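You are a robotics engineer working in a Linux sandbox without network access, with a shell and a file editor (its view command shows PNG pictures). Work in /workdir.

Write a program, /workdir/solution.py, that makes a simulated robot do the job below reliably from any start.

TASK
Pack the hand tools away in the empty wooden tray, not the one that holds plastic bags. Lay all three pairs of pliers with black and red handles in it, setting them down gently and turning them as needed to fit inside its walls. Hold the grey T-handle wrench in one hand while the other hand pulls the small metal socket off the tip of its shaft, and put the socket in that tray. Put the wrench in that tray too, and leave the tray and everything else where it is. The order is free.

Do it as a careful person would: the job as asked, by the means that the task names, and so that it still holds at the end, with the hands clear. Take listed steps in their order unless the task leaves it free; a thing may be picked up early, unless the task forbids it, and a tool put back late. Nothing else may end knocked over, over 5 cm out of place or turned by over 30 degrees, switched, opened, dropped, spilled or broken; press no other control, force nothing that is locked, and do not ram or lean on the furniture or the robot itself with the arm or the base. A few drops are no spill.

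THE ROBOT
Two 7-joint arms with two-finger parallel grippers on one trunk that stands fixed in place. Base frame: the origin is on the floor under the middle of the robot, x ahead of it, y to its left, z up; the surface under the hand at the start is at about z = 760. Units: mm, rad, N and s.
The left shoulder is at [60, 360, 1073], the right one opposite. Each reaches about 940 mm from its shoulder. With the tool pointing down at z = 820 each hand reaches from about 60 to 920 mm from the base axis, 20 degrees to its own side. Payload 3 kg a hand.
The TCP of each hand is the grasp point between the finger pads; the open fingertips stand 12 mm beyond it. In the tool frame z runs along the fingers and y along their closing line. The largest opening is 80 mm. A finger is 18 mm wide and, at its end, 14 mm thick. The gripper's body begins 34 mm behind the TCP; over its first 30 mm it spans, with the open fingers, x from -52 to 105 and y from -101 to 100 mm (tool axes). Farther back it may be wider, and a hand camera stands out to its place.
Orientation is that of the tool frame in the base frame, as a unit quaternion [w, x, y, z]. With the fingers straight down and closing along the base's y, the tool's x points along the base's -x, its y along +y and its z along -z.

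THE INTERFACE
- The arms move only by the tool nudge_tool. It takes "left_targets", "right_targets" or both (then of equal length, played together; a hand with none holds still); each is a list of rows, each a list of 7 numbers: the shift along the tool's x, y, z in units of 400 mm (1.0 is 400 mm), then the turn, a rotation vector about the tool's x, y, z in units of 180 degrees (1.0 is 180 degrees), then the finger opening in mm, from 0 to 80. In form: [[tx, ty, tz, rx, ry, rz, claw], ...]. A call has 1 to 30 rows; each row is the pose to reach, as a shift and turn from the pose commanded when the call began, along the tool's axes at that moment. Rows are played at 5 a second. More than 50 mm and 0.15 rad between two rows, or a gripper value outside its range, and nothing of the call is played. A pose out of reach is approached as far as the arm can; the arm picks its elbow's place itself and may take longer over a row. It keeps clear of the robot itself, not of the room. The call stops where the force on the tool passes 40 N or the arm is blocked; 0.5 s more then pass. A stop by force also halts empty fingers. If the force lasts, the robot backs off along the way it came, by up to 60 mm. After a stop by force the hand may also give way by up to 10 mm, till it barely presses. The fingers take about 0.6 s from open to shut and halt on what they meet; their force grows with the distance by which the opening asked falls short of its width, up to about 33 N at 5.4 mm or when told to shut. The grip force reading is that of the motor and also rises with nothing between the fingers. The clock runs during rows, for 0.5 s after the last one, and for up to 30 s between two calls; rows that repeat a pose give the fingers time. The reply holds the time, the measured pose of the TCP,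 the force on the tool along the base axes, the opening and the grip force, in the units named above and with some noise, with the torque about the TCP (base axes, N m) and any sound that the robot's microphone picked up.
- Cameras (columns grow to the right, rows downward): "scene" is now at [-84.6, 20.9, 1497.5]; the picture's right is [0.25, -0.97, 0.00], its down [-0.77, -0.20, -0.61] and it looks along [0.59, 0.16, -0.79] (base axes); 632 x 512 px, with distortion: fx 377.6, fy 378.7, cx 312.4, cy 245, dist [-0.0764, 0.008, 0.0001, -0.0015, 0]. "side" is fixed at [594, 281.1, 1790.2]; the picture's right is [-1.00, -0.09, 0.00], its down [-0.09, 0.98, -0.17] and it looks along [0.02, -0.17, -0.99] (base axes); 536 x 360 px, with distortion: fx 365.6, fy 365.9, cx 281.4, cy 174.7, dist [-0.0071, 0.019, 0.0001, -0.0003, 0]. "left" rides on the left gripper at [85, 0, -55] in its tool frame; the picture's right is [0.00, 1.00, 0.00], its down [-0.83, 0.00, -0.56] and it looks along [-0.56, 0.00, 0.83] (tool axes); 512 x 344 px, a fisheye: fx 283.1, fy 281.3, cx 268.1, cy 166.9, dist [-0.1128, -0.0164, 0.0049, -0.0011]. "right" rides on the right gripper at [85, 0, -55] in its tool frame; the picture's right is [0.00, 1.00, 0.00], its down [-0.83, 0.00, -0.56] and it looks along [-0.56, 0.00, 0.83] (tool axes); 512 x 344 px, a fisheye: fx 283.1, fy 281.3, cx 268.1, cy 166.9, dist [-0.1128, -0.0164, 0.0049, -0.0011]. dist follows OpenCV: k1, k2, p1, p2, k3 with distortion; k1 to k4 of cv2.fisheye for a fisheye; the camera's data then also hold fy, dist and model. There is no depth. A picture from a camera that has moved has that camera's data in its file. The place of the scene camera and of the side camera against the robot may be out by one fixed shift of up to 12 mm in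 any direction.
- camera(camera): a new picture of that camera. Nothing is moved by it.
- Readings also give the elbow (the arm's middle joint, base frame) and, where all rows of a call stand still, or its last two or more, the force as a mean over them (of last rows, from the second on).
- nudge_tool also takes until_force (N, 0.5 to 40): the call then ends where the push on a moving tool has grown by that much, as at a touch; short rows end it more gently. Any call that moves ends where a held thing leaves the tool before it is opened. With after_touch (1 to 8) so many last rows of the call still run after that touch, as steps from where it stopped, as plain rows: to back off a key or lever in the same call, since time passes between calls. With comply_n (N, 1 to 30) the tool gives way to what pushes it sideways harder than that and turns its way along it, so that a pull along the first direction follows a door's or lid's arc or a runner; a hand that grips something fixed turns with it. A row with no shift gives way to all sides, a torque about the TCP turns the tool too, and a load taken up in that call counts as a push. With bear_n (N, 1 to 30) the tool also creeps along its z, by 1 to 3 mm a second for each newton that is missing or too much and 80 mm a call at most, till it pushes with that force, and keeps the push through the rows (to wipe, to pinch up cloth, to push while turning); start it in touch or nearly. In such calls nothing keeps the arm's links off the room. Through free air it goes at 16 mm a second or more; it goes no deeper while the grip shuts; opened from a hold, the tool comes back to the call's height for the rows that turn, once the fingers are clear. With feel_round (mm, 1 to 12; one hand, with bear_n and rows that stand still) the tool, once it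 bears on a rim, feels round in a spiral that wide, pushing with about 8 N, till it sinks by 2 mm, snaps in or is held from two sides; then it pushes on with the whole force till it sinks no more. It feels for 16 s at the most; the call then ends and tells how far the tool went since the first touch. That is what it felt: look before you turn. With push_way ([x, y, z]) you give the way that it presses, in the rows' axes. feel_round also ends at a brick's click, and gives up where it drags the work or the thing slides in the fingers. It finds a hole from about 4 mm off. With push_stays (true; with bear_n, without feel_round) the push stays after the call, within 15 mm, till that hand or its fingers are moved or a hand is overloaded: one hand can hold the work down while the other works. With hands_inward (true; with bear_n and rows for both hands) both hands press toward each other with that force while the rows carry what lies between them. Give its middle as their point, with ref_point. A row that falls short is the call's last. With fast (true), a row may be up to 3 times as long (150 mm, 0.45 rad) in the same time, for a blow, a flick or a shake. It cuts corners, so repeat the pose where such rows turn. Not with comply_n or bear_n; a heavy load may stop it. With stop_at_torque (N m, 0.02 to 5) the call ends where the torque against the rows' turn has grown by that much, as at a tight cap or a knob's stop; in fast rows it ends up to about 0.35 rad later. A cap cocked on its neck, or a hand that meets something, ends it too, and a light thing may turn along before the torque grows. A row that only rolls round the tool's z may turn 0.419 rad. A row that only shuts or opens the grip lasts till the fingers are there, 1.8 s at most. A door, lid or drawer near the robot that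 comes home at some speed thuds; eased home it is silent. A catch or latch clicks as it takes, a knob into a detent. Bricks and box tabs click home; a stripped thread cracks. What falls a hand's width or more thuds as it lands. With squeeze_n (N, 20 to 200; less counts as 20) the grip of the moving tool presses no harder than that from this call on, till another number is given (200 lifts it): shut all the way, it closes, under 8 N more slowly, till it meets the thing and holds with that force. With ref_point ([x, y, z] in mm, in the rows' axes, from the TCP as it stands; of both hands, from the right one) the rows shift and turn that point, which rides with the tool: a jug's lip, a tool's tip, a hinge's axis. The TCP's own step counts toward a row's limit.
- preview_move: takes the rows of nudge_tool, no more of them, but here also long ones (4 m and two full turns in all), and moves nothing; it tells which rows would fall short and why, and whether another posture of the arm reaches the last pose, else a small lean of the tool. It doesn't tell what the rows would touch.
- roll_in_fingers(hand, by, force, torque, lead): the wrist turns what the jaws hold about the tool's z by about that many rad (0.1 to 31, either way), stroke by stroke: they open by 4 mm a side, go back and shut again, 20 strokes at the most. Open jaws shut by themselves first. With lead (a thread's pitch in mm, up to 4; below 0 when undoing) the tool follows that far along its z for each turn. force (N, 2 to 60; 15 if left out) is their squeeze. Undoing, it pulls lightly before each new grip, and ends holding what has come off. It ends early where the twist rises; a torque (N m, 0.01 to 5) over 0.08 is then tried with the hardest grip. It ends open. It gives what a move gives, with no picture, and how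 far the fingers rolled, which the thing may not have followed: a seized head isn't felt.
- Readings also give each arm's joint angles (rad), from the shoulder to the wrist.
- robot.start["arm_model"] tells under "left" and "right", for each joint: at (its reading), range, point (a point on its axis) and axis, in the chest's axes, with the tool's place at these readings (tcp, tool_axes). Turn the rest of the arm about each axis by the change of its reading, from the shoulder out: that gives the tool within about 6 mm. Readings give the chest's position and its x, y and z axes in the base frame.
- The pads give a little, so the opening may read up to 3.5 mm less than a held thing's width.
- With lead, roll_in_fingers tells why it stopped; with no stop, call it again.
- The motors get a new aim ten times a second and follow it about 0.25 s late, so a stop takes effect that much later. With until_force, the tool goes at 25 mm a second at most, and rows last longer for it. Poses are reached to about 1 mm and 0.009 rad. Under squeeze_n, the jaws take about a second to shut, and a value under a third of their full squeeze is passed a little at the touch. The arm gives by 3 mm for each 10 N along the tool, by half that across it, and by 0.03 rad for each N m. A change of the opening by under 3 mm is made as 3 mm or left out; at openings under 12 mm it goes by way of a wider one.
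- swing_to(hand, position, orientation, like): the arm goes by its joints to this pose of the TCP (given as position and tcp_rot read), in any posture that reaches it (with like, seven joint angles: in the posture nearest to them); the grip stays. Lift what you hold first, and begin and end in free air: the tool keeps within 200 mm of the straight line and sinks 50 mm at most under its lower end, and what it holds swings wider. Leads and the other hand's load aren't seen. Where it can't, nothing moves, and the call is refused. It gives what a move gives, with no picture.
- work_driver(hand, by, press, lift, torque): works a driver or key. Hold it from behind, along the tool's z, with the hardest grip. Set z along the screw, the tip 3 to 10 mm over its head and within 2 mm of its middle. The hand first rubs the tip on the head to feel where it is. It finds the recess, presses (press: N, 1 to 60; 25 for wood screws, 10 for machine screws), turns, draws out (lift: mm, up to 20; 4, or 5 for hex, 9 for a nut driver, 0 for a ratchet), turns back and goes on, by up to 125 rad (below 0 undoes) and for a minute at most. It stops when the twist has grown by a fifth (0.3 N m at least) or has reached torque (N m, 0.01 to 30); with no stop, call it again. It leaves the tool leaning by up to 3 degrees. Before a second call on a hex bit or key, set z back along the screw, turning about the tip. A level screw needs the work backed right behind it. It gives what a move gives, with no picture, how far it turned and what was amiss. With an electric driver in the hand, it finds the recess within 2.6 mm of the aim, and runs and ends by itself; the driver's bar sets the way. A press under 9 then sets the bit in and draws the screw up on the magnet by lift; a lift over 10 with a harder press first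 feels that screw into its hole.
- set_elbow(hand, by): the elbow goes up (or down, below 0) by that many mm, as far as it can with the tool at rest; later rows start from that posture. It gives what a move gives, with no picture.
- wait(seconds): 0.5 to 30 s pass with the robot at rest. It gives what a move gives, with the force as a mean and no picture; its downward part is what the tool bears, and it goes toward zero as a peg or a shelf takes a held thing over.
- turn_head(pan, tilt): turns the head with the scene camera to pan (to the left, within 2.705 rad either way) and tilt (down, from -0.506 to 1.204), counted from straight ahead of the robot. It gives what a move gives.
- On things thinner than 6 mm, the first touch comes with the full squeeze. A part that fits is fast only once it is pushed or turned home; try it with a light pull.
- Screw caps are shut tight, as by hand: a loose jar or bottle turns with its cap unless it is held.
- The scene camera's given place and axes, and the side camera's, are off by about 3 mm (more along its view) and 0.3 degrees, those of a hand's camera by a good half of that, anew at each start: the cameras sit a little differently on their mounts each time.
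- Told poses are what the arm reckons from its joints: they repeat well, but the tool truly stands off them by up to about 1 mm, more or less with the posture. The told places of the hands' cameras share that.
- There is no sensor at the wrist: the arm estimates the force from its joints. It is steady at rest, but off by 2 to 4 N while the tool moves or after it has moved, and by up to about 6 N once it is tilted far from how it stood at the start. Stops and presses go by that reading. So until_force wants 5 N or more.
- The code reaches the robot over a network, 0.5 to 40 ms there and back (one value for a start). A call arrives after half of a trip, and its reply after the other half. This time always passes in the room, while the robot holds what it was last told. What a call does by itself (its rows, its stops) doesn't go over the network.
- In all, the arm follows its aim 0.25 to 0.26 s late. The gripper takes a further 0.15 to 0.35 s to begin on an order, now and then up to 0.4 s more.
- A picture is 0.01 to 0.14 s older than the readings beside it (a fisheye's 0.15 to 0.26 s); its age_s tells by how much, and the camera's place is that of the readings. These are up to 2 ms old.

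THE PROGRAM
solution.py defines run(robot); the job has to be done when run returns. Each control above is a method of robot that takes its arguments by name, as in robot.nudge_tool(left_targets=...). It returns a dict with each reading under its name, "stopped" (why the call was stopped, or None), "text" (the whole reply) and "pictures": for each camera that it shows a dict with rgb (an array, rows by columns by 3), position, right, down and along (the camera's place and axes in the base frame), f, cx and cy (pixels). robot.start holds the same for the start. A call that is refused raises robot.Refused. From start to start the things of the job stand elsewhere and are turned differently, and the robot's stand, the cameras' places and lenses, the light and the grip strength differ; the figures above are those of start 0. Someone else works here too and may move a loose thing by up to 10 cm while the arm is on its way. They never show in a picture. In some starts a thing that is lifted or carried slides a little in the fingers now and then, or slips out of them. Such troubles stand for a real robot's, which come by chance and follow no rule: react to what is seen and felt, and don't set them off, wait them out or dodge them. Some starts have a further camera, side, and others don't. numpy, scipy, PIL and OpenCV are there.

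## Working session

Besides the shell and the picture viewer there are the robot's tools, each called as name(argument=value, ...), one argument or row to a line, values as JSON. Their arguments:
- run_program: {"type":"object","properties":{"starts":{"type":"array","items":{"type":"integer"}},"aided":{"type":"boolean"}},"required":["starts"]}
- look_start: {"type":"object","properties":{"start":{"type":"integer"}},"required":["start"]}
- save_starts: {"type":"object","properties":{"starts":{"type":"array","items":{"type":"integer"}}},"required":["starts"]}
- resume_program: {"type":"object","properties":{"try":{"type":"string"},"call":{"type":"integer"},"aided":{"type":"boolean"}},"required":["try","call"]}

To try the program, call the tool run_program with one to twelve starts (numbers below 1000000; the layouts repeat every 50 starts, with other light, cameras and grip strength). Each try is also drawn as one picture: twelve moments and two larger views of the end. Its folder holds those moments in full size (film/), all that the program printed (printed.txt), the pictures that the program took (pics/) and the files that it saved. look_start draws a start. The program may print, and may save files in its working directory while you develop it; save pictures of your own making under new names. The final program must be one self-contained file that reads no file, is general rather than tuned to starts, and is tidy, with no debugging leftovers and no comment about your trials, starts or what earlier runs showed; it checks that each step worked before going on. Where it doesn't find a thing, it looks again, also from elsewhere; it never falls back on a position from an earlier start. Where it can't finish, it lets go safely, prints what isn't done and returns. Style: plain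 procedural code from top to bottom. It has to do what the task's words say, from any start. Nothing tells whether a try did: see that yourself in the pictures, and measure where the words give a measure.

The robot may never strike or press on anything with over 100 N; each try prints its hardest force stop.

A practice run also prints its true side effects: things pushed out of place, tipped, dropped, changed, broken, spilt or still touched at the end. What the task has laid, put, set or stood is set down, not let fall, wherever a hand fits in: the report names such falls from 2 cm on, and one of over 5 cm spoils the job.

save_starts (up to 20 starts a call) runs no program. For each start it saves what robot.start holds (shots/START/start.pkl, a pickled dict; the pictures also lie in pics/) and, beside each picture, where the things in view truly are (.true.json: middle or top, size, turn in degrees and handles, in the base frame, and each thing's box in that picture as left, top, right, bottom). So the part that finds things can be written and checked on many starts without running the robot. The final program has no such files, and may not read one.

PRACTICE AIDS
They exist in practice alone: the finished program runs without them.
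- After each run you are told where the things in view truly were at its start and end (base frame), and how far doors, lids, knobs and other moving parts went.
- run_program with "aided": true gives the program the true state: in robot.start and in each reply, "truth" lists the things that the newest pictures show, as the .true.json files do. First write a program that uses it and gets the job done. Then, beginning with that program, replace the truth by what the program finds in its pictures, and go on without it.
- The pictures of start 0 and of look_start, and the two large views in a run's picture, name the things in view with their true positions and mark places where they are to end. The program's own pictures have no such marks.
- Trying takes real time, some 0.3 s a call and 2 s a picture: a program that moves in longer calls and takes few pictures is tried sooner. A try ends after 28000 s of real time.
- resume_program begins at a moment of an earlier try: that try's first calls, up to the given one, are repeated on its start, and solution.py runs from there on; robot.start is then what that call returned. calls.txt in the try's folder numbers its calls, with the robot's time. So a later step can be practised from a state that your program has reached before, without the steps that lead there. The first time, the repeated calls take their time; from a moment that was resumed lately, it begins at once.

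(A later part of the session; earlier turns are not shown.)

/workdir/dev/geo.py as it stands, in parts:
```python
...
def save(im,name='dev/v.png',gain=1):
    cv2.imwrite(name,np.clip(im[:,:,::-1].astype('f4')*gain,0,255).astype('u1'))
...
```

```bash
cd /workdir && sed -n 820,1200p solution.py
```

```text
    for x, y, _, radius in balls:
        col, row = np.round(([x, y] - GRID[0, 0]) / CELL)
        cv2.circle(free, (int(col), int(row)), int(round(radius / CELL)), 0, -1)
    return np.minimum(cv2.distanceTransform(free, cv2.DIST_L2, 5), 50) * CELL


def load_of(job, name):
    """Balls of a thing and of the opened fingers, round an upright tool at the origin."""
    held = next((held for held in job["held"].values() if held and held["name"] == name), None)
    if held:
        pose, opening = held["pose"], held["opening"]
    else:
        x, y, _, rise, _ = SHAPES[name]["grips"][0]
        pose = np.array([-x, -y, -rise, 0, 0, 0, job["known"][name][6] if name in job["known"] else 0])
        opening = opening_for(name, pose, np.zeros(6))
    fingers = [[0, s * (opening / 2 + 6), 0, 10] for s in (1, -1)]
    body = balls_of(name, pose) if name == WRENCH and not held else body_of(job, name, pose)
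    return np.vstack([body, fingers])


def spread_out(hand, points, yaws):
    """All reachable poses of an upright tool at these points and yaws, in the form of things' poses."""
    poses = np.zeros((len(points) * len(yaws), 7))
    poses[:, :2], poses[:, 3] = np.repeat(points, len(yaws), 0), np.tile(yaws, len(points))
    return poses[reaches(hand, poses, poses[:, 3])]


def wall_margin(tray, load, poses):
    """The gap between the tray's walls and a load, whose fingers are wider at the rim's height."""
    wide = np.vstack([load, load[-2:] + [[0, 13, 0, 2], [0, -13, 0, 2]]])
    return (wall_room(tray, placed(wide[:, :3], 0, poses)) - wide[:, 3]).min(1)


def tray_options(job, name):
    """Every reachable way to lay a thing between the tray's walls."""
    tray, load = job["tray"], load_of(job, name)
    points = GRID[::2, ::2][wall_room(tray, GRID[::2, ::2]) > 15]
    poses = spread_out("left", points, tray[3] + np.radians(np.arange(0, 360, 15)))
    poses = poses[RNG.random(len(poses)) < 0.6]
    walls = wall_margin(tray, load, poses)
    poses, walls = poses[walls > 2], walls[walls > 2]
    centres = placed(load[:, :3], 0, poses)
    return {"poses": poses, "centres": centres, "cells": cells_of(centres), "radii": load[:, 3],
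            "walls": walls, "lean": 40 * lean_needed("left", poses)}


def option_scores(option, before, after):
    """The least gap of each option; the fingers only have to miss what is laid before."""
    gaps = np.c_[np.minimum(before, after).take(option["cells"][:, :-2]), before.take(option["cells"][:, -2:])]
    gaps -= option["radii"]
    least = np.minimum(np.minimum(gaps.min(1) + 5, option["walls"]), 14)
    return least - option["lean"] + 0.03 * np.minimum(gaps, 20).mean(1)


def plan_tray(job, name):
    """A tool pose that lays the thing in the tray and leaves room for those still to come, or None."""
    to_come = [other for other in TOOLS if other != name and not (other in job["known"] and in_tray(job, other))]
    options = [tray_options(job, other) for other in [name] + to_come]
    if not len(options[0]["poses"]):
        return None
    options = [option for option in options if len(option["poses"])]
    lying, empty, best = room_round(obstacles(job, TRAY)), room_round([]), (-np.inf, None)
    for _ in range(25):
        bodies, loads = [empty] * len(options), [empty] * len(options)
        scores, chosen = np.zeros(len(options)), {}
        corner = heading(RNG.uniform(0, 2 * np.pi))
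        by_size = np.argsort([len(option["poses"]) * RNG.uniform(0.3, 1) for option in options])
        for sweep in range(3):
            for k in by_size:
                option = options[k]
                score = option_scores(option, np.min([lying] + bodies[:k], 0), np.min([empty] + loads[k + 1:], 0))
                if sweep == 0:
                    pick = np.argmax(np.minimum(score, 11) + 0.04 * option["centres"].mean(1) @ corner
                                     + 0.5 * RNG.normal(size=len(score)))
                else:
                    pick = np.argmax(score)
                balls = np.c_[option["centres"][pick], option["radii"]]
                bodies[k], loads[k] = room_round(balls[:-2]), room_round(balls)
                scores[k], chosen[k] = score[pick], option["poses"][pick]
        best = max(best, (scores.min() + 0.1 * scores.mean(), chosen[0]), key=lambda item: item[0])
        if best[0] > 14:
            break
    return tool_at("left", best[1], best[1][3])


def avoid_place(job, point):
    job["avoided"] |= np.linalg.norm(GRID - point[:2], axis=2) < 25


def plan_table(job, hand, load, yaws):
    """The pose of an upright tool that has a load over bare cloth in the reach of both hands."""
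    points = GRID[::5, ::5].reshape(-1, 2)
    usable = (lean_needed("left", points) == 0) & (lean_needed("right", points) == 0) & (points[:, 0] > 450)
    poses = spread_out(hand, points[usable], yaws)
    away = poses[:, :2] - tool_pose(job, other_hand(hand))[:2]
    crowding = np.maximum(240 - np.linalg.norm(away, axis=1), 0) + np.maximum(140 - away[:, 1] * SIDE[hand], 0)
    room = room_round(obstacles(job), job["clutter"] | job["avoided"] | (wall_room(job["tray"], GRID) > -WALL - 12))
    gaps = room.take(cells_of(placed(load[:, :3], 0, poses))) - load[:, 3]
    here = tool_pose(job, hand)
    score = np.minimum(gaps.min(1), 22) + 0.2 * np.minimum(gaps, 22).mean(1) - 10 * crowding
    score -= 0.03 * np.linalg.norm(poses[:, :2] - here[:2], axis=1) + 1.5 * np.abs(wrap(poses[:, 3] - here[3]))
    pose = poses[np.argmax(score)]
    return tool_at(hand, pose, pose[3])


def way_out(job, hand, name):
    """The level direction in which a thing gains the most room and comes into the hand's reach."""
    pose = job["known"][name]
    body = body_of(job, name, pose)
    room = room_round(obstacles(job, name), job["clutter"] & (wall_room(job["tray"], GRID) < -WALL))
    ways = np.array([heading(angle) for angle in np.radians(np.arange(0, 360, 15))])
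    scores = 3 * RNG.normal(size=len(ways))
    for distance in (8, 20, 35):
        gaps = (room.take(cells_of(body[:, :3] + distance * ways[:, None])) - body[:, 3]).min(1)
        centres = pose[:3] + distance * ways
        scores += np.minimum(np.minimum(gaps, 20), 10 * gaps) + np.minimum(room.take(cells_of(centres)), 55)
        scores -= 250 * lean_needed(hand, centres)
    return ways[np.argmax(scores)]


# ---------------------------------------------------------------- handling

def grasp(job, hand, name, pose, grip):
    """Checks from just above that the thing is still there and shuts the fingers on it; True if they hold it."""
    tool = grip_tool(hand, pose, grip)
    opening = min(opening_for(name, pose, tool), 80)
    if not travel(job, hand, at_height(tool, tool[2] + 60), opening):
        return False
    seen, score = refine(name, pose, [look(job, hand)], 0.7, fixed=(2, 4, 5), least=0.4)
    if score < GOOD_MATCH or np.linalg.norm(seen[:2] - pose[:2]) > 8:
        return False
    tool = grip_tool(hand, seen, grip)
    if not move(job, hand, at_height(tool, tool[2] + 56), 10) or feel_down(job, hand, tool) > 5:
        return False
    set_fingers(job, hand, 0)
    if not 6 < finger_gap(job, hand) < opening - 7:
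        set_fingers(job, hand, opening)
        return False
    name = SOCKET if name == TIP else name
    job["known"].pop(name, None)
    job["laid"].discard(name)
    job["held"][hand] = {"name": name, "opening": min(finger_gap(job, hand) + 13, 80),
                         "stand": SHAPES[name]["rest"] + grip[3]}
    note_held(job, hand, seen)
    return True


def release(job, hand):
    held = job["held"][hand]
    job["known"][held["name"]] = held_pose(job, hand)
    job["held"][hand] = None
    set_fingers(job, hand, held["opening"])
    go_up(job, hand)


def set_down(job, hand, tool, ground, highest=np.inf):
    """Lowers the held thing till it touches and lets go, unless it is stopped too high; True if it let go."""
    left_over = feel_down(job, hand, at_height(tool, ground + job["held"][hand]["stand"] - 3))
    if job["held"][hand] is None or left_over > highest:
        return False
    release(job, hand)
    return True


def put_straight_down(job, hand):
    tool = tool_pose(job, hand)
    if job["held"][hand]:
        set_down(job, hand, tool, ground_under(job["tray"], tool))


def lift(job, hand):
    """Raises what a hand has grasped; puts it back if it is not seen to hang as meant. True if it is held."""
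    go_up(job, hand)
    if job["held"][hand] and not check_in_hand(job, hand, look(job, hand)):
        put_straight_down(job, hand)
    return job["held"][hand] is not None


def lay_on_table(job, hand, degrees=range(0, 360, 15)):
    """Lays what a hand holds on bare cloth, with the hand at one of these yaws."""
    for highest in (14, 14, np.inf):
        if job["held"][hand]:
            tool = plan_table(job, hand, load_of(job, job["held"][hand]["name"]), np.radians(degrees))
            travel(job, hand, at_height(tool, CARRY))
        if job["held"][hand] and not set_down(job, hand, tool_pose(job, hand), TABLE, highest):
            avoid_place(job, tool)


def lay_in_tray(job):
    """Lays what the left hand holds in the tray, or on the table if that cannot be done now."""
    name, tray_measured = job["held"]["left"]["name"], False
    for _ in range(6):
        tool = plan_tray(job, name) if job["held"]["left"] else None
        if tool is None:
            break
        if not (travel(job, "left", at_height(tool, CARRY)) and job["held"]["left"]):
            continue
        view = look(job, "left")
        check_in_hand(job, "left", view)
        if not (tray_measured or tray_still_there(job, [hide(view, name, held_pose(job, "left"), 3)])):
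            tray_measured = locate_tray(job)
        elif wall_margin(job["tray"], load_of(job, name), [*tool[:4], 0, 0, 0])[0] > 1:
            if set_down(job, "left", tool, FLOOR, 22):
                job["laid"].add(name)
                return
    lay_on_table(job, "left")


def slide_clear(job, hand, name):
    """Slides a thing that is hard to grip toward open ground, with the shut fingers pressed on it."""
    pose, way, others = job["known"][name], way_out(job, hand, name), obstacles(job, name)
    balls = balls_of(name, pose)
    too_far = np.maximum(lean_needed(hand, balls) - MAX_LEAN, 0)
    ball = balls[np.argmin(np.linalg.norm(balls[:, :3] - pose[:3], axis=1) + 1000 * too_far)]
    point = ball[:3] + 4 * way + [0, 0, ball[3] + 7]
    turns = np.radians([0, 15, -15, 30, -30, 45, -45, 60, -60, 75, -75, 90])
    tool = max((tool_at(hand, point, wrist_middle(hand, point) + turn) for turn in turns),
               key=lambda tool: min(finger_room(tool, 0, others), 8))
    if travel(job, hand, at_height(tool, tool[2] + 50), 0) and feel_down(job, hand, tool) < 12:
        move(job, hand, tool_pose(job, hand) + [*35 * way, 0, 0, 0], 3, bear_n=7)
    go_up(job, hand)


def fetch(job, hand, name):
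    """Picks up a thing that was just located; True if the hand holds it.

    Where only the other hand has a good grip, that one moves the thing into reach instead.
    Where neither has one, or grips keep failing, the thing is slid clear for the next try.
    """
    misses = job["misses"].get(name, 0)
    job["misses"][name] = misses + 1
    variety = 1.5 * np.clip(misses - 1, 0, 3)
    score, grip = best_grip(job, hand, name, variety)
    other_score, other_grip = best_grip(job, other_hand(hand), name, variety)
    more_lean = lean_needed(hand, job["known"][name]) - lean_needed(other_hand(hand), job["known"][name])
    taker = hand
    if score < other_score - 6 or (more_lean > (0.02 if misses > 1 else 0.09) and (other_grip or not grip)):
        taker, score, grip = other_hand(hand), other_score, other_grip
    park(job, other_hand(taker))
    if score < -15 or (misses % 2 == 0 and (score < 0 or misses >= 4)):
        slide_clear(job, taker, name)
        return False
    if not (grasp(job, taker, name, job["known"][name], grip) and lift(job, taker)):
        return False
    job["misses"][name] = 0
    if taker != hand:
        lay_on_table(job, taker)
    return taker == hand


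def pack(job, name):
    """Works on a loose thing till it has been set down in the tray and is seen lying there."""
    for _ in range(TRIES):
        if not locate(job, "left", name) or (name in job["laid"] and in_tray(job, name)):
            return
        if fetch(job, "left", name):
            lay_in_tray(job)


def socket_on_shaft(wrench, views):
    """The socket's pose on a wrench that is held up, or None."""
    seats = [socket_seat(wrench + [0, 0, 0, 0, pitch, 0, 0]) for pitch in (0, -0.07, -0.14, 0.07)]
    fits = [refine(TIP, seat, views, 1.3) for seat in seats]
    fits = [(pose, score - 0.02 * abs(np.linalg.norm(pose[:3] - wrench[:3]) + SOCKET_SEAT)) for pose, score in fits]
    pose, score = max(fits, key=lambda fit: fit[1])
    return pose if score + match(SOCKET, pose, views)[0] > 2 * GOOD_MATCH else None


def draw_socket(job):
    """Pulls the socket off the wrench that the right hand holds up; later tries grip it behind its shoulder."""
    for height, along in ((100, -4), (85, -4), (115, 17), (100, 17)):
        if job["held"]["right"] is None:
            break
        wrench = held_pose(job, "right")
        views = look_twice(job, "left", socket_seat(wrench)[:3] - 15 * heading(wrench[3]), height, wrench[3])
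        if job["held"]["right"] is None or np.linalg.norm(views[0]["eye"] - views[1]["eye"]) < 25:
            break
        pose = socket_on_shaft(wrench, views)
        if pose is None and SOCKET in job["known"]:
            job["socket_off"] = True
            return
        if pose is None or not grasp(job, "left", TIP, pose, (along, 0, 0, 3)):
            continue
        way = pose[:3] - wrench[:3]
        way = np.array([*way / np.linalg.norm(way), 0, 0, 0])
        start = tool_pose(job, "left")
        for _ in range(3):
            if all(job["held"].values()) and move(job, "left", start + 42 * way, 3) and all(job["held"].values()):
                job["socket_off"] = True
                move(job, "left", at_height(start + 100 * way, CARRY), 15)
                return
        if all(job["held"].values()):
            release(job, "left")
    put_straight_down(job, "left")


def pull_socket(job):
    """Holds the wrench in the right hand, pulls the socket with the left and lays the wrench down."""
    for _ in range(TRIES):
        if job["socket_off"] or not locate(job, "right", WRENCH):
            return
        if not fetch(job, "right", WRENCH):
            continue
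        turn = job["held"]["right"]["pose"][3]
        camera_over_shaft = np.cos(turn) > 0
        if camera_over_shaft:
            lay_on_table(job, "right", range(-45, 30, 15))
            continue
        shaft_to_the_left = np.radians([-97, -90, -83, -76]) - turn
        tool = plan_table(job, "right", load_of(job, WRENCH), shaft_to_the_left)
        if travel(job, "right", at_height(tool, CARRY)):
            draw_socket(job)
        if not job["socket_off"]:
            avoid_place(job, tool)
        park(job, "left")
        lay_on_table(job, "right")


def do_job(job):
    """Does the whole job; gives the names of the things that are not seen in the tray at the end."""
    loose = list(PLIERS) + [WRENCH]
    for x in (660, 820, 480):
        if job["tray"] is None or any(name not in job["known"] for name in loose):
            survey(job, [name for name in loose if name not in job["known"]], x)
    if job["tray"] is None or not locate_tray(job):
        print("The empty tray was not found.")
        return TOOLS
    waiting = list(PLIERS)
    while waiting:
        waiting.sort(key=lambda name: ease_of_taking(job, name))
        pack(job, waiting.pop())
    pull_socket(job)
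    if job["held"]["left"]:
        park(job, "right")
        lay_in_tray(job)
    if job["socket_off"]:
        pack(job, SOCKET)
    pack(job, WRENCH)
    missing = not_in_tray(job)
    for name in missing:
        if name != SOCKET or job["socket_off"]:
            pack(job, name)
    return not_in_tray(job) if missing else missing


def ease_of_taking(job, name):
    if name not in job["known"]:
        return -np.inf
    return max(best_grip(job, hand, name)[0] for hand in SIDE) + job["known"][name][2]


def not_in_tray(job):
    """Looks at the tray and gives the names of the things that are not both set down and seen lying in it."""
    locate_tray(job)
    point = np.array([*job["tray"][:2], TABLE])
    views = look_twice(job, "left", point, 200, from_shoulder("left", point)[1])
    found = find(job, {name: job["known"].get(name) for name in TOOLS}, views)
    job["known"].update({name: pose for name, (pose, _) in found.items()})
    return [name for name in TOOLS if not (name in found and name in job["laid"] and in_tray(job, name))]


def run(robot):
    job = {"robot": robot, "reading": robot.start, "opening": {"left": 80, "right": 80},
           "held": {"left": None, "right": None}, "known": {}, "laid": set(), "misses": {},
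           "tray": None, "socket_off": False,
           "clutter": np.ones(GRID.shape[:2], bool), "avoided": np.zeros(GRID.shape[:2], bool)}
    try:
        missing = do_job(job)
    except Exception as error:  # Whatever went wrong, the hands must still let go safely.
        print(f"The job was broken off: {error!r}")
        missing = [name for name in TOOLS if name not in job["laid"]]
    for hand in SIDE:
        put_straight_down(job, hand)
        park(job, hand)
    if not job["socket_off"]:
        print("Not done: the socket is still on the wrench.")
    for name in missing:
        print(f"Not done: the {name} could not be set down and seen in the tray.")
    if job["socket_off"] and not missing:
        print("All tools are in the tray.")
```

run_program(
  starts=[83,84,85,87,89,92],
  aided=false,
)

```text
start 83: the program ran to its end; ended at 266 s after 161 calls; force stops 0; side effects: none; picture: runs/019_start83/film.png
truly, at the start (base frame, mm): long-nose pliers middle [744.0, -40.0, 782.0], turned -5.0 degrees; large wooden tray top [740.0, 294.0, 764.0], turned 104.0 degrees; flat-nose pliers middle [745.0, -29.0, 767.0], turned 0.0 degrees; small end pliers middle [707.0, -74.0, 767.0], turned 11.0 degrees; t-handle wrench middle [661.0, 33.0, 772.0], turned -80.0 degrees; large wooden tray middle [740.0, 294.0, 785.0], turned 104.0 degrees; bridge volume shaft middle [413.0, -118.0, 813.0], turned to 0.0 degrees (shut 0.0, open 300.0); neck volume shaft middle [416.0, -157.0, 815.0], turned to 0.0 degrees (shut 0.0, open 300.0); pickup switch middle [396.0, -184.0, 821.0], turned to -0.0 degrees (shut -20.0, open 20.0); bridge tone shaft middle [372.0, -117.0, 813.0], turned to 0.0 degrees (shut 0.0, open 300.0);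 neck tone shaft middle [374.0, -159.0, 815.0], turned to 0.0 degrees (shut 0.0, open 300.0); electric guitar middle [485.0, -457.0, 812.0], turned -118.0 degrees; buffing pad middle [510.0, 280.0, 775.0], turned -80.0 degrees; wax tin lid middle [390.0, 270.0, 780.0], turned -90.0 degrees; nut socket middle [551.0, 12.0, 769.0], turned -80.0 degrees; wax tin middle [390.0, 270.0, 771.0], turned -90.0 degrees
truly, at the end (base frame, mm): long-nose pliers middle [644.0, 261.0, 771.0], turned -60.0 degrees; large wooden tray top [740.0, 294.0, 764.0], turned 104.0 degrees; flat-nose pliers middle [750.0, 316.0, 771.0], turned -1.0 degrees; small end pliers middle [730.0, 250.0, 771.0], turned 44.0 degrees; t-handle wrench middle [788.0, 306.0, 774.0], turned -76.0 degrees; large wooden tray middle [740.0, 294.0, 785.0], turned 104.0 degrees; parts box lid middle [410.0, -570.0, 805.0], turned to -0.0 degrees (shut 0.0, open 170.0); parts box clip middle [366.0, -529.0, 782.0], turned to -0.0 degrees (shut 0.0, open 80.0); parts box middle [408.0, -568.0, 773.0], turned -133.0 degrees; wax tin lid middle [390.0, 270.0, 780.0], turned -90.0 degrees; wax tin middle [390.0, 270.0, 771.0], turned -90.0 degrees; buffing pad middle [510.0, 280.0, 775.0], turned -80.0 degrees; electric guitar middle [485.0, -457.0, 812.0], turned -118.0 degrees; pickup switch middle [396.0, -184.0, 821.0], turned to -0.0 degrees (shut -20.0, open 20.0); foam neck rest middle [532.0, -720.0, 786.0], turned -86.0 degrees; neck tone shaft middle [374.0, -159.0, 815.0], turned to 0.0 degrees (shut 0.0, open 300.0)
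truly, parts that move: bridge volume shaft turns from 0 (shut) to 300 (open) degrees: 0 at the start, 0 to 0 on the way, 0 at the end; neck volume shaft turns from 0 (shut) to 300 (open) degrees: 0 at the start, 0 to 0 on the way, 0 at the end; pickup switch turns from -20 (shut) to 20 (open) degrees: -0 at the start, -0 to -0 on the way, -0 at the end; bridge tone shaft turns from 0 (shut) to 300 (open) degrees: 0 at the start, 0 to 0 on the way, 0 at the end; neck tone shaft turns from 0 (shut) to 300 (open) degrees: 0 at the start, 0 to 0 on the way, 0 at the end; small end pliers handle turns from 0 (shut) to 32 (open) degrees: 0 at the start, 0 to 0 on the way, 0 at the end; long-nose pliers handle turns from 0 (shut) to 32 (open) degrees: -0 at the start, -0 to 0.2 on the way, 0.1 at the end; flat-nose pliers handle turns from 0 (shut) to 32 (open) degrees: 0 at the start, 0 to 0 on the way, 0 at the end
All tools are in the tray.

start 84: the program ran to its end; ended at 277 s after 174 calls; force stops 0; side effects: none; picture: runs/019_start84/film.png
truly, at the start (base frame, mm): long-nose pliers middle [644.0, -140.0, 782.0], turned -5.0 degrees; large wooden tray top [654.0, 198.0, 764.0], turned -53.0 degrees; flat-nose pliers middle [645.0, -129.0, 767.0], turned 0.0 degrees; small end pliers middle [607.0, -174.0, 767.0], turned 11.0 degrees; t-handle wrench middle [561.0, -67.0, 772.0], turned -80.0 degrees; large wooden tray middle [654.0, 198.0, 785.0], turned -53.0 degrees; bridge volume shaft middle [313.0, -218.0, 813.0], turned to 0.0 degrees (shut 0.0, open 300.0); neck volume shaft middle [316.0, -257.0, 815.0], turned to 0.0 degrees (shut 0.0, open 300.0); buffing pad middle [410.0, 180.0, 775.0], turned -80.0 degrees; small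 end pliers handle middle [598.0, -162.0, 767.0], turned to 0.0 degrees (shut 0.0, open 32.0); electric guitar middle [385.0, -557.0, 812.0], turned -118.0 degrees; pickup switch middle [296.0, -284.0, 821.0], turned to -0.0 degrees (shut -20.0, open 20.0); nut socket middle [451.0, -88.0, 769.0], turned -80.0 degrees; long-nose pliers handle middle [627.0, -113.0, 782.0], turned to -0.0 degrees (shut 0.0, open 32.0); fretboard balm tin lid middle [410.0, 70.0, 780.0], turned -90.0 degrees; bridge tone shaft middle [272.0, -217.0, 813.0], turned to 0.0 degrees (shut 0.0, open 300.0)
truly, at the end (base frame, mm): long-nose pliers middle [604.0, 125.0, 771.0], turned 37.0 degrees; large wooden tray top [654.0, 198.0, 764.0], turned -53.0 degrees; flat-nose pliers middle [624.0, 185.0, 771.0], turned 22.0 degrees; small end pliers middle [665.0, 236.0, 771.0], turned 7.0 degrees; t-handle wrench middle [702.0, 215.0, 774.0], turned -36.0 degrees; large wooden tray middle [654.0, 198.0, 785.0], turned -53.0 degrees; electric guitar middle [385.0, -557.0, 812.0], turned -118.0 degrees; pickup switch middle [296.0, -284.0, 821.0], turned to -0.0 degrees (shut -20.0, open 20.0); parts box lid middle [310.0, -670.0, 805.0], turned to -0.0 degrees (shut 0.0, open 170.0); parts box clip middle [266.0, -629.0, 782.0], turned to -0.0 degrees (shut 0.0, open 80.0); neck volume shaft middle [316.0, -257.0, 815.0], turned to 0.0 degrees (shut 0.0, open 300.0); neck tone shaft middle [274.0, -259.0, 815.0], turned to 0.0 degrees (shut 0.0, open 300.0); parts box middle [308.0, -668.0, 773.0], turned -133.0 degrees; bridge volume shaft middle [313.0, -218.0, 813.0], turned to 0.0 degrees (shut 0.0, open 300.0); bridge tone shaft middle [272.0, -217.0, 813.0], turned to 0.0 degrees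 (shut 0.0, open 300.0); steel rule middle [629.0, -404.0, 760.0], turned -117.0 degrees
truly, parts that move: bridge volume shaft turns from 0 (shut) to 300 (open) degrees: 0 at the start, 0 to 0 on the way, 0 at the end; neck volume shaft turns from 0 (shut) to 300 (open) degrees: 0 at the start, 0 to 0 on the way, 0 at the end; small end pliers handle turns from 0 (shut) to 32 (open) degrees: 0 at the start, 0 to 0 on the way, 0 at the end; pickup switch turns from -20 (shut) to 20 (open) degrees: -0 at the start, -0 to -0 on the way, -0 at the end; long-nose pliers handle turns from 0 (shut) to 32 (open) degrees: -0 at the start, -0 to -0 on the way, 0 at the end; bridge tone shaft turns from 0 (shut) to 300 (open) degrees: 0 at the start, 0 to 0 on the way, 0 at the end; neck tone shaft turns from 0 (shut) to 300 (open) degrees: 0 at the start, 0 to 0 on the way, 0 at the end; flat-nose pliers handle turns from 0 (shut) to 32 (open) degrees: 0 at the start, 0 to 0 on the way, 0 at the end
All tools are in the tray.

start 85: the program ran to its end; ended at 283 s after 163 calls; force stops 0; side effects: none; picture: runs/019_start85/film.png
truly, at the start (base frame, mm): long-nose pliers middle [694.0, -90.0, 782.0], turned -5.0 degrees; large wooden tray top [701.0, 234.0, 764.0], turned -109.0 degrees; flat-nose pliers middle [695.0, -79.0, 767.0], turned 0.0 degrees; small end pliers middle [657.0, -124.0, 767.0], turned 11.0 degrees; t-handle wrench middle [611.0, -17.0, 772.0], turned -80.0 degrees; large wooden tray middle [701.0, 234.0, 785.0], turned -109.0 degrees; long-nose pliers handle middle [677.0, -63.0, 782.0], turned to -0.0 degrees (shut 0.0, open 32.0); small end pliers handle middle [648.0, -112.0, 767.0], turned to 0.0 degrees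 (shut 0.0, open 32.0); empty plastic bag middle [753.0, -167.0, 764.0], its own corners [[787.0, -63.0, 766.0], [663.0, -224.0, 766.0], [726.0, -270.0, 760.0], [845.0, -118.0, 769.0]], 91% lying open; buffing pad middle [460.0, 230.0, 775.0], turned -80.0 degrees; flat-nose pliers handle middle [678.0, -59.0, 767.0], turned to 0.0 degrees (shut 0.0, open 32.0); drill direction switch middle [797.0, -480.0, 928.0], slid to -4.0 (shut -4.0, open 4.0); rag middle [755.0, -309.0, 769.0], its own corners [[775.0, -338.0, 774.0], [703.0, -274.0, 773.0], [769.0, -368.0, 782.0], [820.0, -289.0, 761.0]], 40% lying open; bottle cap middle [911.0, -399.0, 864.0], turned -90.0 degrees; fretboard balm tin lid middle [460.0, 120.0, 780.0], turned -90.0 degrees; drill clutch ring middle [851.0, -483.0, 958.0], turned to 0.0 degrees (shut 0.0, open 180.0)
truly, at the end (base frame, mm): long-nose pliers middle [623.0, 262.0, 771.0], turned 71.0 degrees; large wooden tray top [701.0, 234.0, 764.0], turned -109.0 degrees; flat-nose pliers middle [702.0, 199.0, 771.0], turned -5.0 degrees; small end pliers middle [669.0, 275.0, 771.0], turned 176.0 degrees; t-handle wrench middle [751.0, 218.0, 774.0], turned -107.0 degrees; large wooden tray middle [701.0, 234.0, 785.0], turned -109.0 degrees; parts box lid middle [360.0, -620.0, 805.0], turned to -0.0 degrees (shut 0.0, open 170.0); parts box clip middle [316.0, -579.0, 782.0], turned to -0.0 degrees (shut 0.0, open 80.0); parts box middle [358.0, -618.0, 773.0], turned -133.0 degrees; electric guitar middle [435.0, -507.0, 812.0], turned -118.0 degrees; pickup switch middle [346.0, -234.0, 821.0], turned to -0.0 degrees (shut -20.0, open 20.0); neck volume shaft middle [366.0, -207.0, 815.0], turned to 0.0 degrees (shut 0.0, open 300.0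); neck tone shaft middle [324.0, -209.0, 815.0], turned to 0.0 degrees (shut 0.0, open 300.0); wax tin lid middle [340.0, 220.0, 780.0], turned -90.0 degrees; buffing pad middle [460.0, 230.0, 775.0], turned -80.0 degrees; wax tin middle [340.0, 220.0, 771.0], turned -90.0 degrees
truly, parts that move: long-nose pliers handle turns from 0 (shut) to 32 (open) degrees: -0 at the start, -0 to -0 on the way, 0 at the end; small end pliers handle turns from 0 (shut) to 32 (open) degrees: 0 at the start, 0 to 0 on the way, 0 at the end; flat-nose pliers handle turns from 0 (shut) to 32 (open) degrees: 0 at the start, 0 to 0 on the way, 0 at the end; drill direction switch slides from -4 (shut) to 4 (open) mm: -4 at the start, -4 to -4 on the way, -4 at the end; drill clutch ring turns from 0 (shut) to 180 (open) degrees: 0 at the start, 0 to 0 on the way, 0 at the end; neck volume shaft turns from 0 (shut) to 300 (open) degrees: 0 at the start, 0 to 0 on the way, 0 at the end; bridge volume shaft turns from 0 (shut) to 300 (open) degrees: 0 at the start, 0 to 0 on the way, 0 at the end; pickup switch turns from -20 (shut) to 20 (open) degrees: -0 at the start, -0 to -0 on the way, -0 at the end
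All tools are in the tray.

start 87: the program ran to its end; ended at 275 s after 162 calls; force stops 0; side effects: none; picture: runs/019_start87/film.png
truly, at the start (base frame, mm): long-nose pliers middle [644.0, -90.0, 782.0], turned -5.0 degrees; large wooden tray top [708.0, 277.0, 764.0], turned -147.0 degrees; flat-nose pliers middle [645.0, -79.0, 767.0], turned 0.0 degrees; small end pliers middle [607.0, -124.0, 767.0], turned 11.0 degrees; t-handle wrench middle [561.0, -17.0, 772.0], turned -80.0 degrees; large wooden tray middle [708.0, 277.0, 785.0], turned -147.0 degrees; small end pliers handle middle [598.0, -112.0, 767.0], turned to 0.0 degrees (shut 0.0, open 32.0); long-nose pliers handle middle [627.0, -63.0, 782.0], turned to -0.0 degrees (shut 0.0, open 32.0); buffing pad middle [410.0, 230.0, 775.0], turned -80.0 degrees; flat-nose pliers handle middle [628.0, -59.0, 767.0], turned to 0.0 degrees (shut 0.0, open 32.0); nut socket middle [451.0, -38.0, 769.0], turned -80.0 degrees; empty plastic bag middle [703.0, -167.0, 764.0], its own corners [[737.0, -63.0, 766.0], [613.0, -224.0, 766.0], [676.0, -270.0, 760.0], [795.0, -118.0, 769.0]], 91% lying open; bridge volume shaft middle [313.0, -168.0, 813.0], turned to 0.0 degrees (shut 0.0, open 300.0); neck volume shaft middle [316.0, -207.0, 815.0], turned to 0.0 degrees (shut 0.0, open 300.0); electric guitar middle [385.0, -507.0, 812.0], turned -118.0 degrees; fretboard balm tin lid middle [410.0, 120.0, 780.0], turned -90.0 degrees
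truly, at the end (base frame, mm): long-nose pliers middle [671.0, 349.0, 771.0], turned -58.0 degrees; large wooden tray top [708.0, 277.0, 764.0], turned -147.0 degrees; flat-nose pliers middle [660.0, 289.0, 771.0], turned -43.0 degrees; small end pliers middle [756.0, 177.0, 771.0], turned -178.0 degrees; t-handle wrench middle [740.0, 281.0, 774.0], turned -162.0 degrees; large wooden tray middle [708.0, 277.0, 785.0], turned -147.0 degrees; parts box lid middle [310.0, -620.0, 805.0], turned to -0.0 degrees (shut 0.0, open 170.0); parts box clip middle [266.0, -579.0, 782.0], turned to -0.0 degrees (shut 0.0, open 80.0); electric guitar middle [385.0, -507.0, 812.0], turned -118.0 degrees; parts box middle [308.0, -617.0, 773.0], turned -133.0 degrees; pickup switch middle [296.0, -234.0, 821.0], turned to -0.0 degrees (shut -20.0, open 20.0); neck volume shaft middle [316.0, -207.0, 815.0], turned to 0.0 degrees (shut 0.0, open 300.0); buffing pad middle [410.0, 230.0, 775.0], turned -80.0 degrees; neck tone shaft middle [274.0, -209.0, 815.0], turned to 0.0 degrees (shut 0.0, open 300.0); wax tin lid middle [290.0, 220.0, 780.0], turned -90.0 degrees; wax tin middle [290.0, 220.0, 771.0], turned -90.0 degrees
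truly, parts that move: small end pliers handle turns from 0 (shut) to 32 (open) degrees: 0 at the start, 0 to 0 on the way, 0 at the end; long-nose pliers handle turns from 0 (shut) to 32 (open) degrees: -0 at the start, -0 to -0 on the way, 0 at the end; flat-nose pliers handle turns from 0 (shut) to 32 (open) degrees: 0 at the start, 0 to 0 on the way, 0 at the end; bridge volume shaft turns from 0 (shut) to 300 (open) degrees: 0 at the start, 0 to 0 on the way, 0 at the end; neck volume shaft turns from 0 (shut) to 300 (open) degrees: 0 at the start, 0 to 0 on the way, 0 at the end; pickup switch turns from -20 (shut) to 20 (open) degrees: -0 at the start, -0 to -0 on the way, -0 at the end; parts box lid turns from 0 (shut) to 170 (open) degrees: -0 at the start, -0 to -0 on the way, -0 at the end; parts box clip turns from 0 (shut) to 80 (open) degrees: -0 at the start, -0 to -0 on the way, -0 at the end
All tools are in the tray.

start 89: the program ran to its end; ended at 277 s after 162 calls; force stops 0; side effects: none; picture: runs/019_start89/film.png
truly, at the start (base frame, mm): long-nose pliers middle [694.0, -40.0, 782.0], turned -5.0 degrees; large wooden tray top [716.0, 371.0, 764.0], turned -170.0 degrees; flat-nose pliers middle [695.0, -29.0, 767.0], turned 0.0 degrees; small end pliers middle [657.0, -74.0, 767.0], turned 11.0 degrees; t-handle wrench middle [611.0, 33.0, 772.0], turned -80.0 degrees; large wooden tray middle [716.0, 371.0, 785.0], turned -170.0 degrees; pickup switch middle [346.0, -184.0, 821.0], turned to -0.0 degrees (shut -20.0, open 20.0); nut socket middle [501.0, 12.0, 769.0], turned -80.0 degrees; guitar pick middle [384.0, 72.0, 761.0], turned -10.0 degrees; electric guitar middle [435.0, -457.0, 812.0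], turned -118.0 degrees; guitar pick middle [341.0, 78.0, 761.0], turned -50.0 degrees; buffing pad middle [460.0, 280.0, 775.0], turned -80.0 degrees; guitar pick middle [299.0, 85.0, 761.0], turned -90.0 degrees; fretboard balm tin lid middle [460.0, 170.0, 780.0], turned -90.0 degrees; fretboard balm tin middle [460.0, 170.0, 771.0], turned -90.0 degrees; waxing pad middle [330.0, 170.0, 775.0], turned -80.0 degrees
truly, at the end (base frame, mm): long-nose pliers middle [729.0, 266.0, 771.0], turned 9.0 degrees; large wooden tray top [716.0, 371.0, 764.0], turned -170.0 degrees; flat-nose pliers middle [695.0, 384.0, 771.0], turned 84.0 degrees; small end pliers middle [743.0, 342.0, 771.0], turned -110.0 degrees; t-handle wrench middle [706.0, 424.0, 774.0], turned 11.0 degrees; large wooden tray middle [716.0, 371.0, 785.0], turned -170.0 degrees; parts box lid middle [360.0, -570.0, 805.0], turned to -0.0 degrees (shut 0.0, open 170.0); parts box clip middle [316.0, -529.0, 782.0], turned to -0.0 degrees (shut 0.0, open 80.0); parts box middle [358.0, -568.0, 773.0], turned -133.0 degrees; wax tin lid middle [340.0, 270.0, 780.0], turned -90.0 degrees; buffing pad middle [460.0, 280.0, 775.0], turned -80.0 degrees; wax tin middle [340.0, 270.0, 771.0], turned -90.0 degrees; electric guitar middle [435.0, -457.0, 812.0], turned -118.0 degrees; foam neck rest middle [482.0, -720.0, 786.0], turned -86.0 degrees; pickup switch middle [346.0, -184.0, 821.0], turned to -0.0 degrees (shut -20.0, open 20.0); straight jack plug middle [604.0, -635.0, 765.0], turned 106.0 degrees
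truly, parts that move: pickup switch turns from -20 (shut) to 20 (open) degrees: -0 at the start, -0 to -0 on the way, -0 at the end; long-nose pliers handle turns from 0 (shut) to 32 (open) degrees: -0 at the start, -0 to -0 on the way, 0 at the end; small end pliers handle turns from 0 (shut) to 32 (open) degrees: 0 at the start, 0 to 0 on the way, 0 at the end; flat-nose pliers handle turns from 0 (shut) to 32 (open) degrees: 0 at the start, 0 to 0 on the way, 0 at the end; bridge volume shaft turns from 0 (shut) to 300 (open) degrees: 0 at the start, 0 to 0 on the way, 0 at the end; neck volume shaft turns from 0 (shut) to 300 (open) degrees: 0 at the start, 0 to 0 on the way, 0 at the end; parts box lid turns from 0 (shut) to 170 (open) degrees: -0 at the start, -0 to -0 on the way, -0 at the end; parts box clip turns from 0 (shut) to 80 (open) degrees: -0 at the start, -0 to -0 on the way, -0 at the end
All tools are in the tray.

start 92: the program ran to its end; ended at 307 s after 178 calls; force stops 0; side effects: none; picture: runs/019_start92/film.png
truly, at the start (base frame, mm): long-nose pliers middle [694.0, -90.0, 782.0], turned -5.0 degrees; large wooden tray top [754.0, 232.0, 764.0], turned 91.0 degrees; flat-nose pliers middle [695.0, -79.0, 767.0], turned 0.0 degrees; small end pliers middle [657.0, -124.0, 767.0], turned 11.0 degrees; t-handle wrench middle [611.0, -17.0, 772.0], turned -80.0 degrees; large wooden tray middle [754.0, 232.0, 785.0], turned 91.0 degrees; small end pliers handle middle [648.0, -112.0, 767.0], turned to 0.0 degrees (shut 0.0, open 32.0); long-nose pliers handle middle [677.0, -63.0, 782.0], turned to -0.0 degrees (shut 0.0, open 32.0); flat-nose pliers handle middle [678.0, -59.0, 767.0], turned to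 0.0 degrees (shut 0.0, open 32.0); buffing pad middle [460.0, 230.0, 775.0], turned -80.0 degrees; nut socket middle [501.0, -38.0, 769.0], turned -80.0 degrees; empty plastic bag middle [753.0, -167.0, 764.0], its own corners [[787.0, -63.0, 766.0], [663.0, -224.0, 766.0], [726.0, -270.0, 760.0], [845.0, -118.0, 769.0]], 91% lying open; bridge volume shaft middle [363.0, -168.0, 813.0], turned to 0.0 degrees (shut 0.0, open 300.0); neck volume shaft middle [366.0, -207.0, 815.0], turned to 0.0 degrees (shut 0.0, open 300.0); electric guitar middle [435.0, -507.0, 812.0], turned -118.0 degrees; fretboard balm tin lid middle [460.0, 120.0, 780.0], turned -90.0 degrees
truly, at the end (base frame, mm): long-nose pliers middle [840.0, 231.0, 771.0], turned -103.0 degrees; large wooden tray top [754.0, 232.0, 764.0], turned 91.0 degrees; flat-nose pliers middle [743.0, 212.0, 771.0], turned 166.0 degrees; small end pliers middle [777.0, 260.0, 771.0], turned -29.0 degrees; t-handle wrench middle [697.0, 228.0, 774.0], turned 91.0 degrees; large wooden tray middle [754.0, 232.0, 785.0], turned 91.0 degrees; parts box lid middle [360.0, -620.0, 805.0], turned to -0.0 degrees (shut 0.0, open 170.0); parts box clip middle [316.0, -579.0, 782.0], turned to -0.0 degrees (shut 0.0, open 80.0); parts box middle [358.0, -618.0, 773.0], turned -133.0 degrees; electric guitar middle [435.0, -507.0, 812.0], turned -118.0 degrees; pickup switch middle [346.0, -234.0, 821.0], turned to -0.0 degrees (shut -20.0, open 20.0); neck volume shaft middle [366.0, -207.0, 815.0], turned to 0.0 degrees (shut 0.0, open 300.0); neck tone shaft middle [324.0, -209.0, 815.0], turned to 0.0 degrees (shut 0.0, open 300.0); wax tin lid middle [340.0, 220.0, 780.0], turned -90.0 degrees; buffing pad middle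 [460.0, 230.0, 775.0], turned -80.0 degrees; wax tin middle [340.0, 220.0, 771.0], turned -90.0 degrees
truly, parts that move: small end pliers handle turns from 0 (shut) to 32 (open) degrees: 0 at the start, 0 to 0 on the way, 0 at the end; long-nose pliers handle turns from 0 (shut) to 32 (open) degrees: -0 at the start, -0 to -0 on the way, 0 at the end; flat-nose pliers handle turns from 0 (shut) to 32 (open) degrees: 0 at the start, 0 to 0 on the way, 0 at the end; bridge volume shaft turns from 0 (shut) to 300 (open) degrees: 0 at the start, 0 to 0 on the way, 0 at the end; neck volume shaft turns from 0 (shut) to 300 (open) degrees: 0 at the start, 0 to 0 on the way, 0 at the end; pickup switch turns from -20 (shut) to 20 (open) degrees: -0 at the start, -0 to -0 on the way, -0 at the end; bridge tone shaft turns from 0 (shut) to 300 (open) degrees: 0 at the start, 0 to 0 on the way, 0 at the end; parts box lid turns from 0 (shut) to 170 (open) degrees: -0 at the start, -0 to -0 on the way, -0 at the end
The flat-nose pliers slipped out of the left hand.
All tools are in the tray.
```

```bash
cd /workdir && ls runs/019_start83 runs/019_start83/film && ls runs/019_start83/pics | tail -6
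cat > dev/ends.py <<'EOF'
import sys, glob
from PIL import Image, ImageDraw
runs = sorted(glob.glob(sys.argv[1]))
W,H=512,344
cols=3
rows=(len(runs)+cols-1)//cols
sheet=Image.new("RGB",(W*cols,H*rows))
for i,r in enumerate(runs):
    pics=sorted(glob.glob(r+"/pics/*_left.png"))
    im=Image.open(pics[-1 if len(sys.argv)<3 else int(sys.argv[2])]).convert("RGB")
    ImageDraw.Draw(im).text((5,5),r,fill=(255,255,0))
    sheet.paste(im,((i%cols)*W,(i//cols)*H))
sheet.save("dev/v.png")
EOF
python dev/ends.py 'runs/019_*'
```

```text
runs/019_start83:
calls.txt
film
film.png
pics
printed.txt
solution.py

runs/019_start83/film:
00_0s.png
01_24s.png
02_44s.png
03_57s.png
04_77s.png
05_98s.png
06_117s.png
07_141s.png
08_167s.png
09_189s.png
10_225s.png
11_266s.png
186_left.json
186_left.png
188_left.json
188_left.png
190_left.json
190_left.png
```

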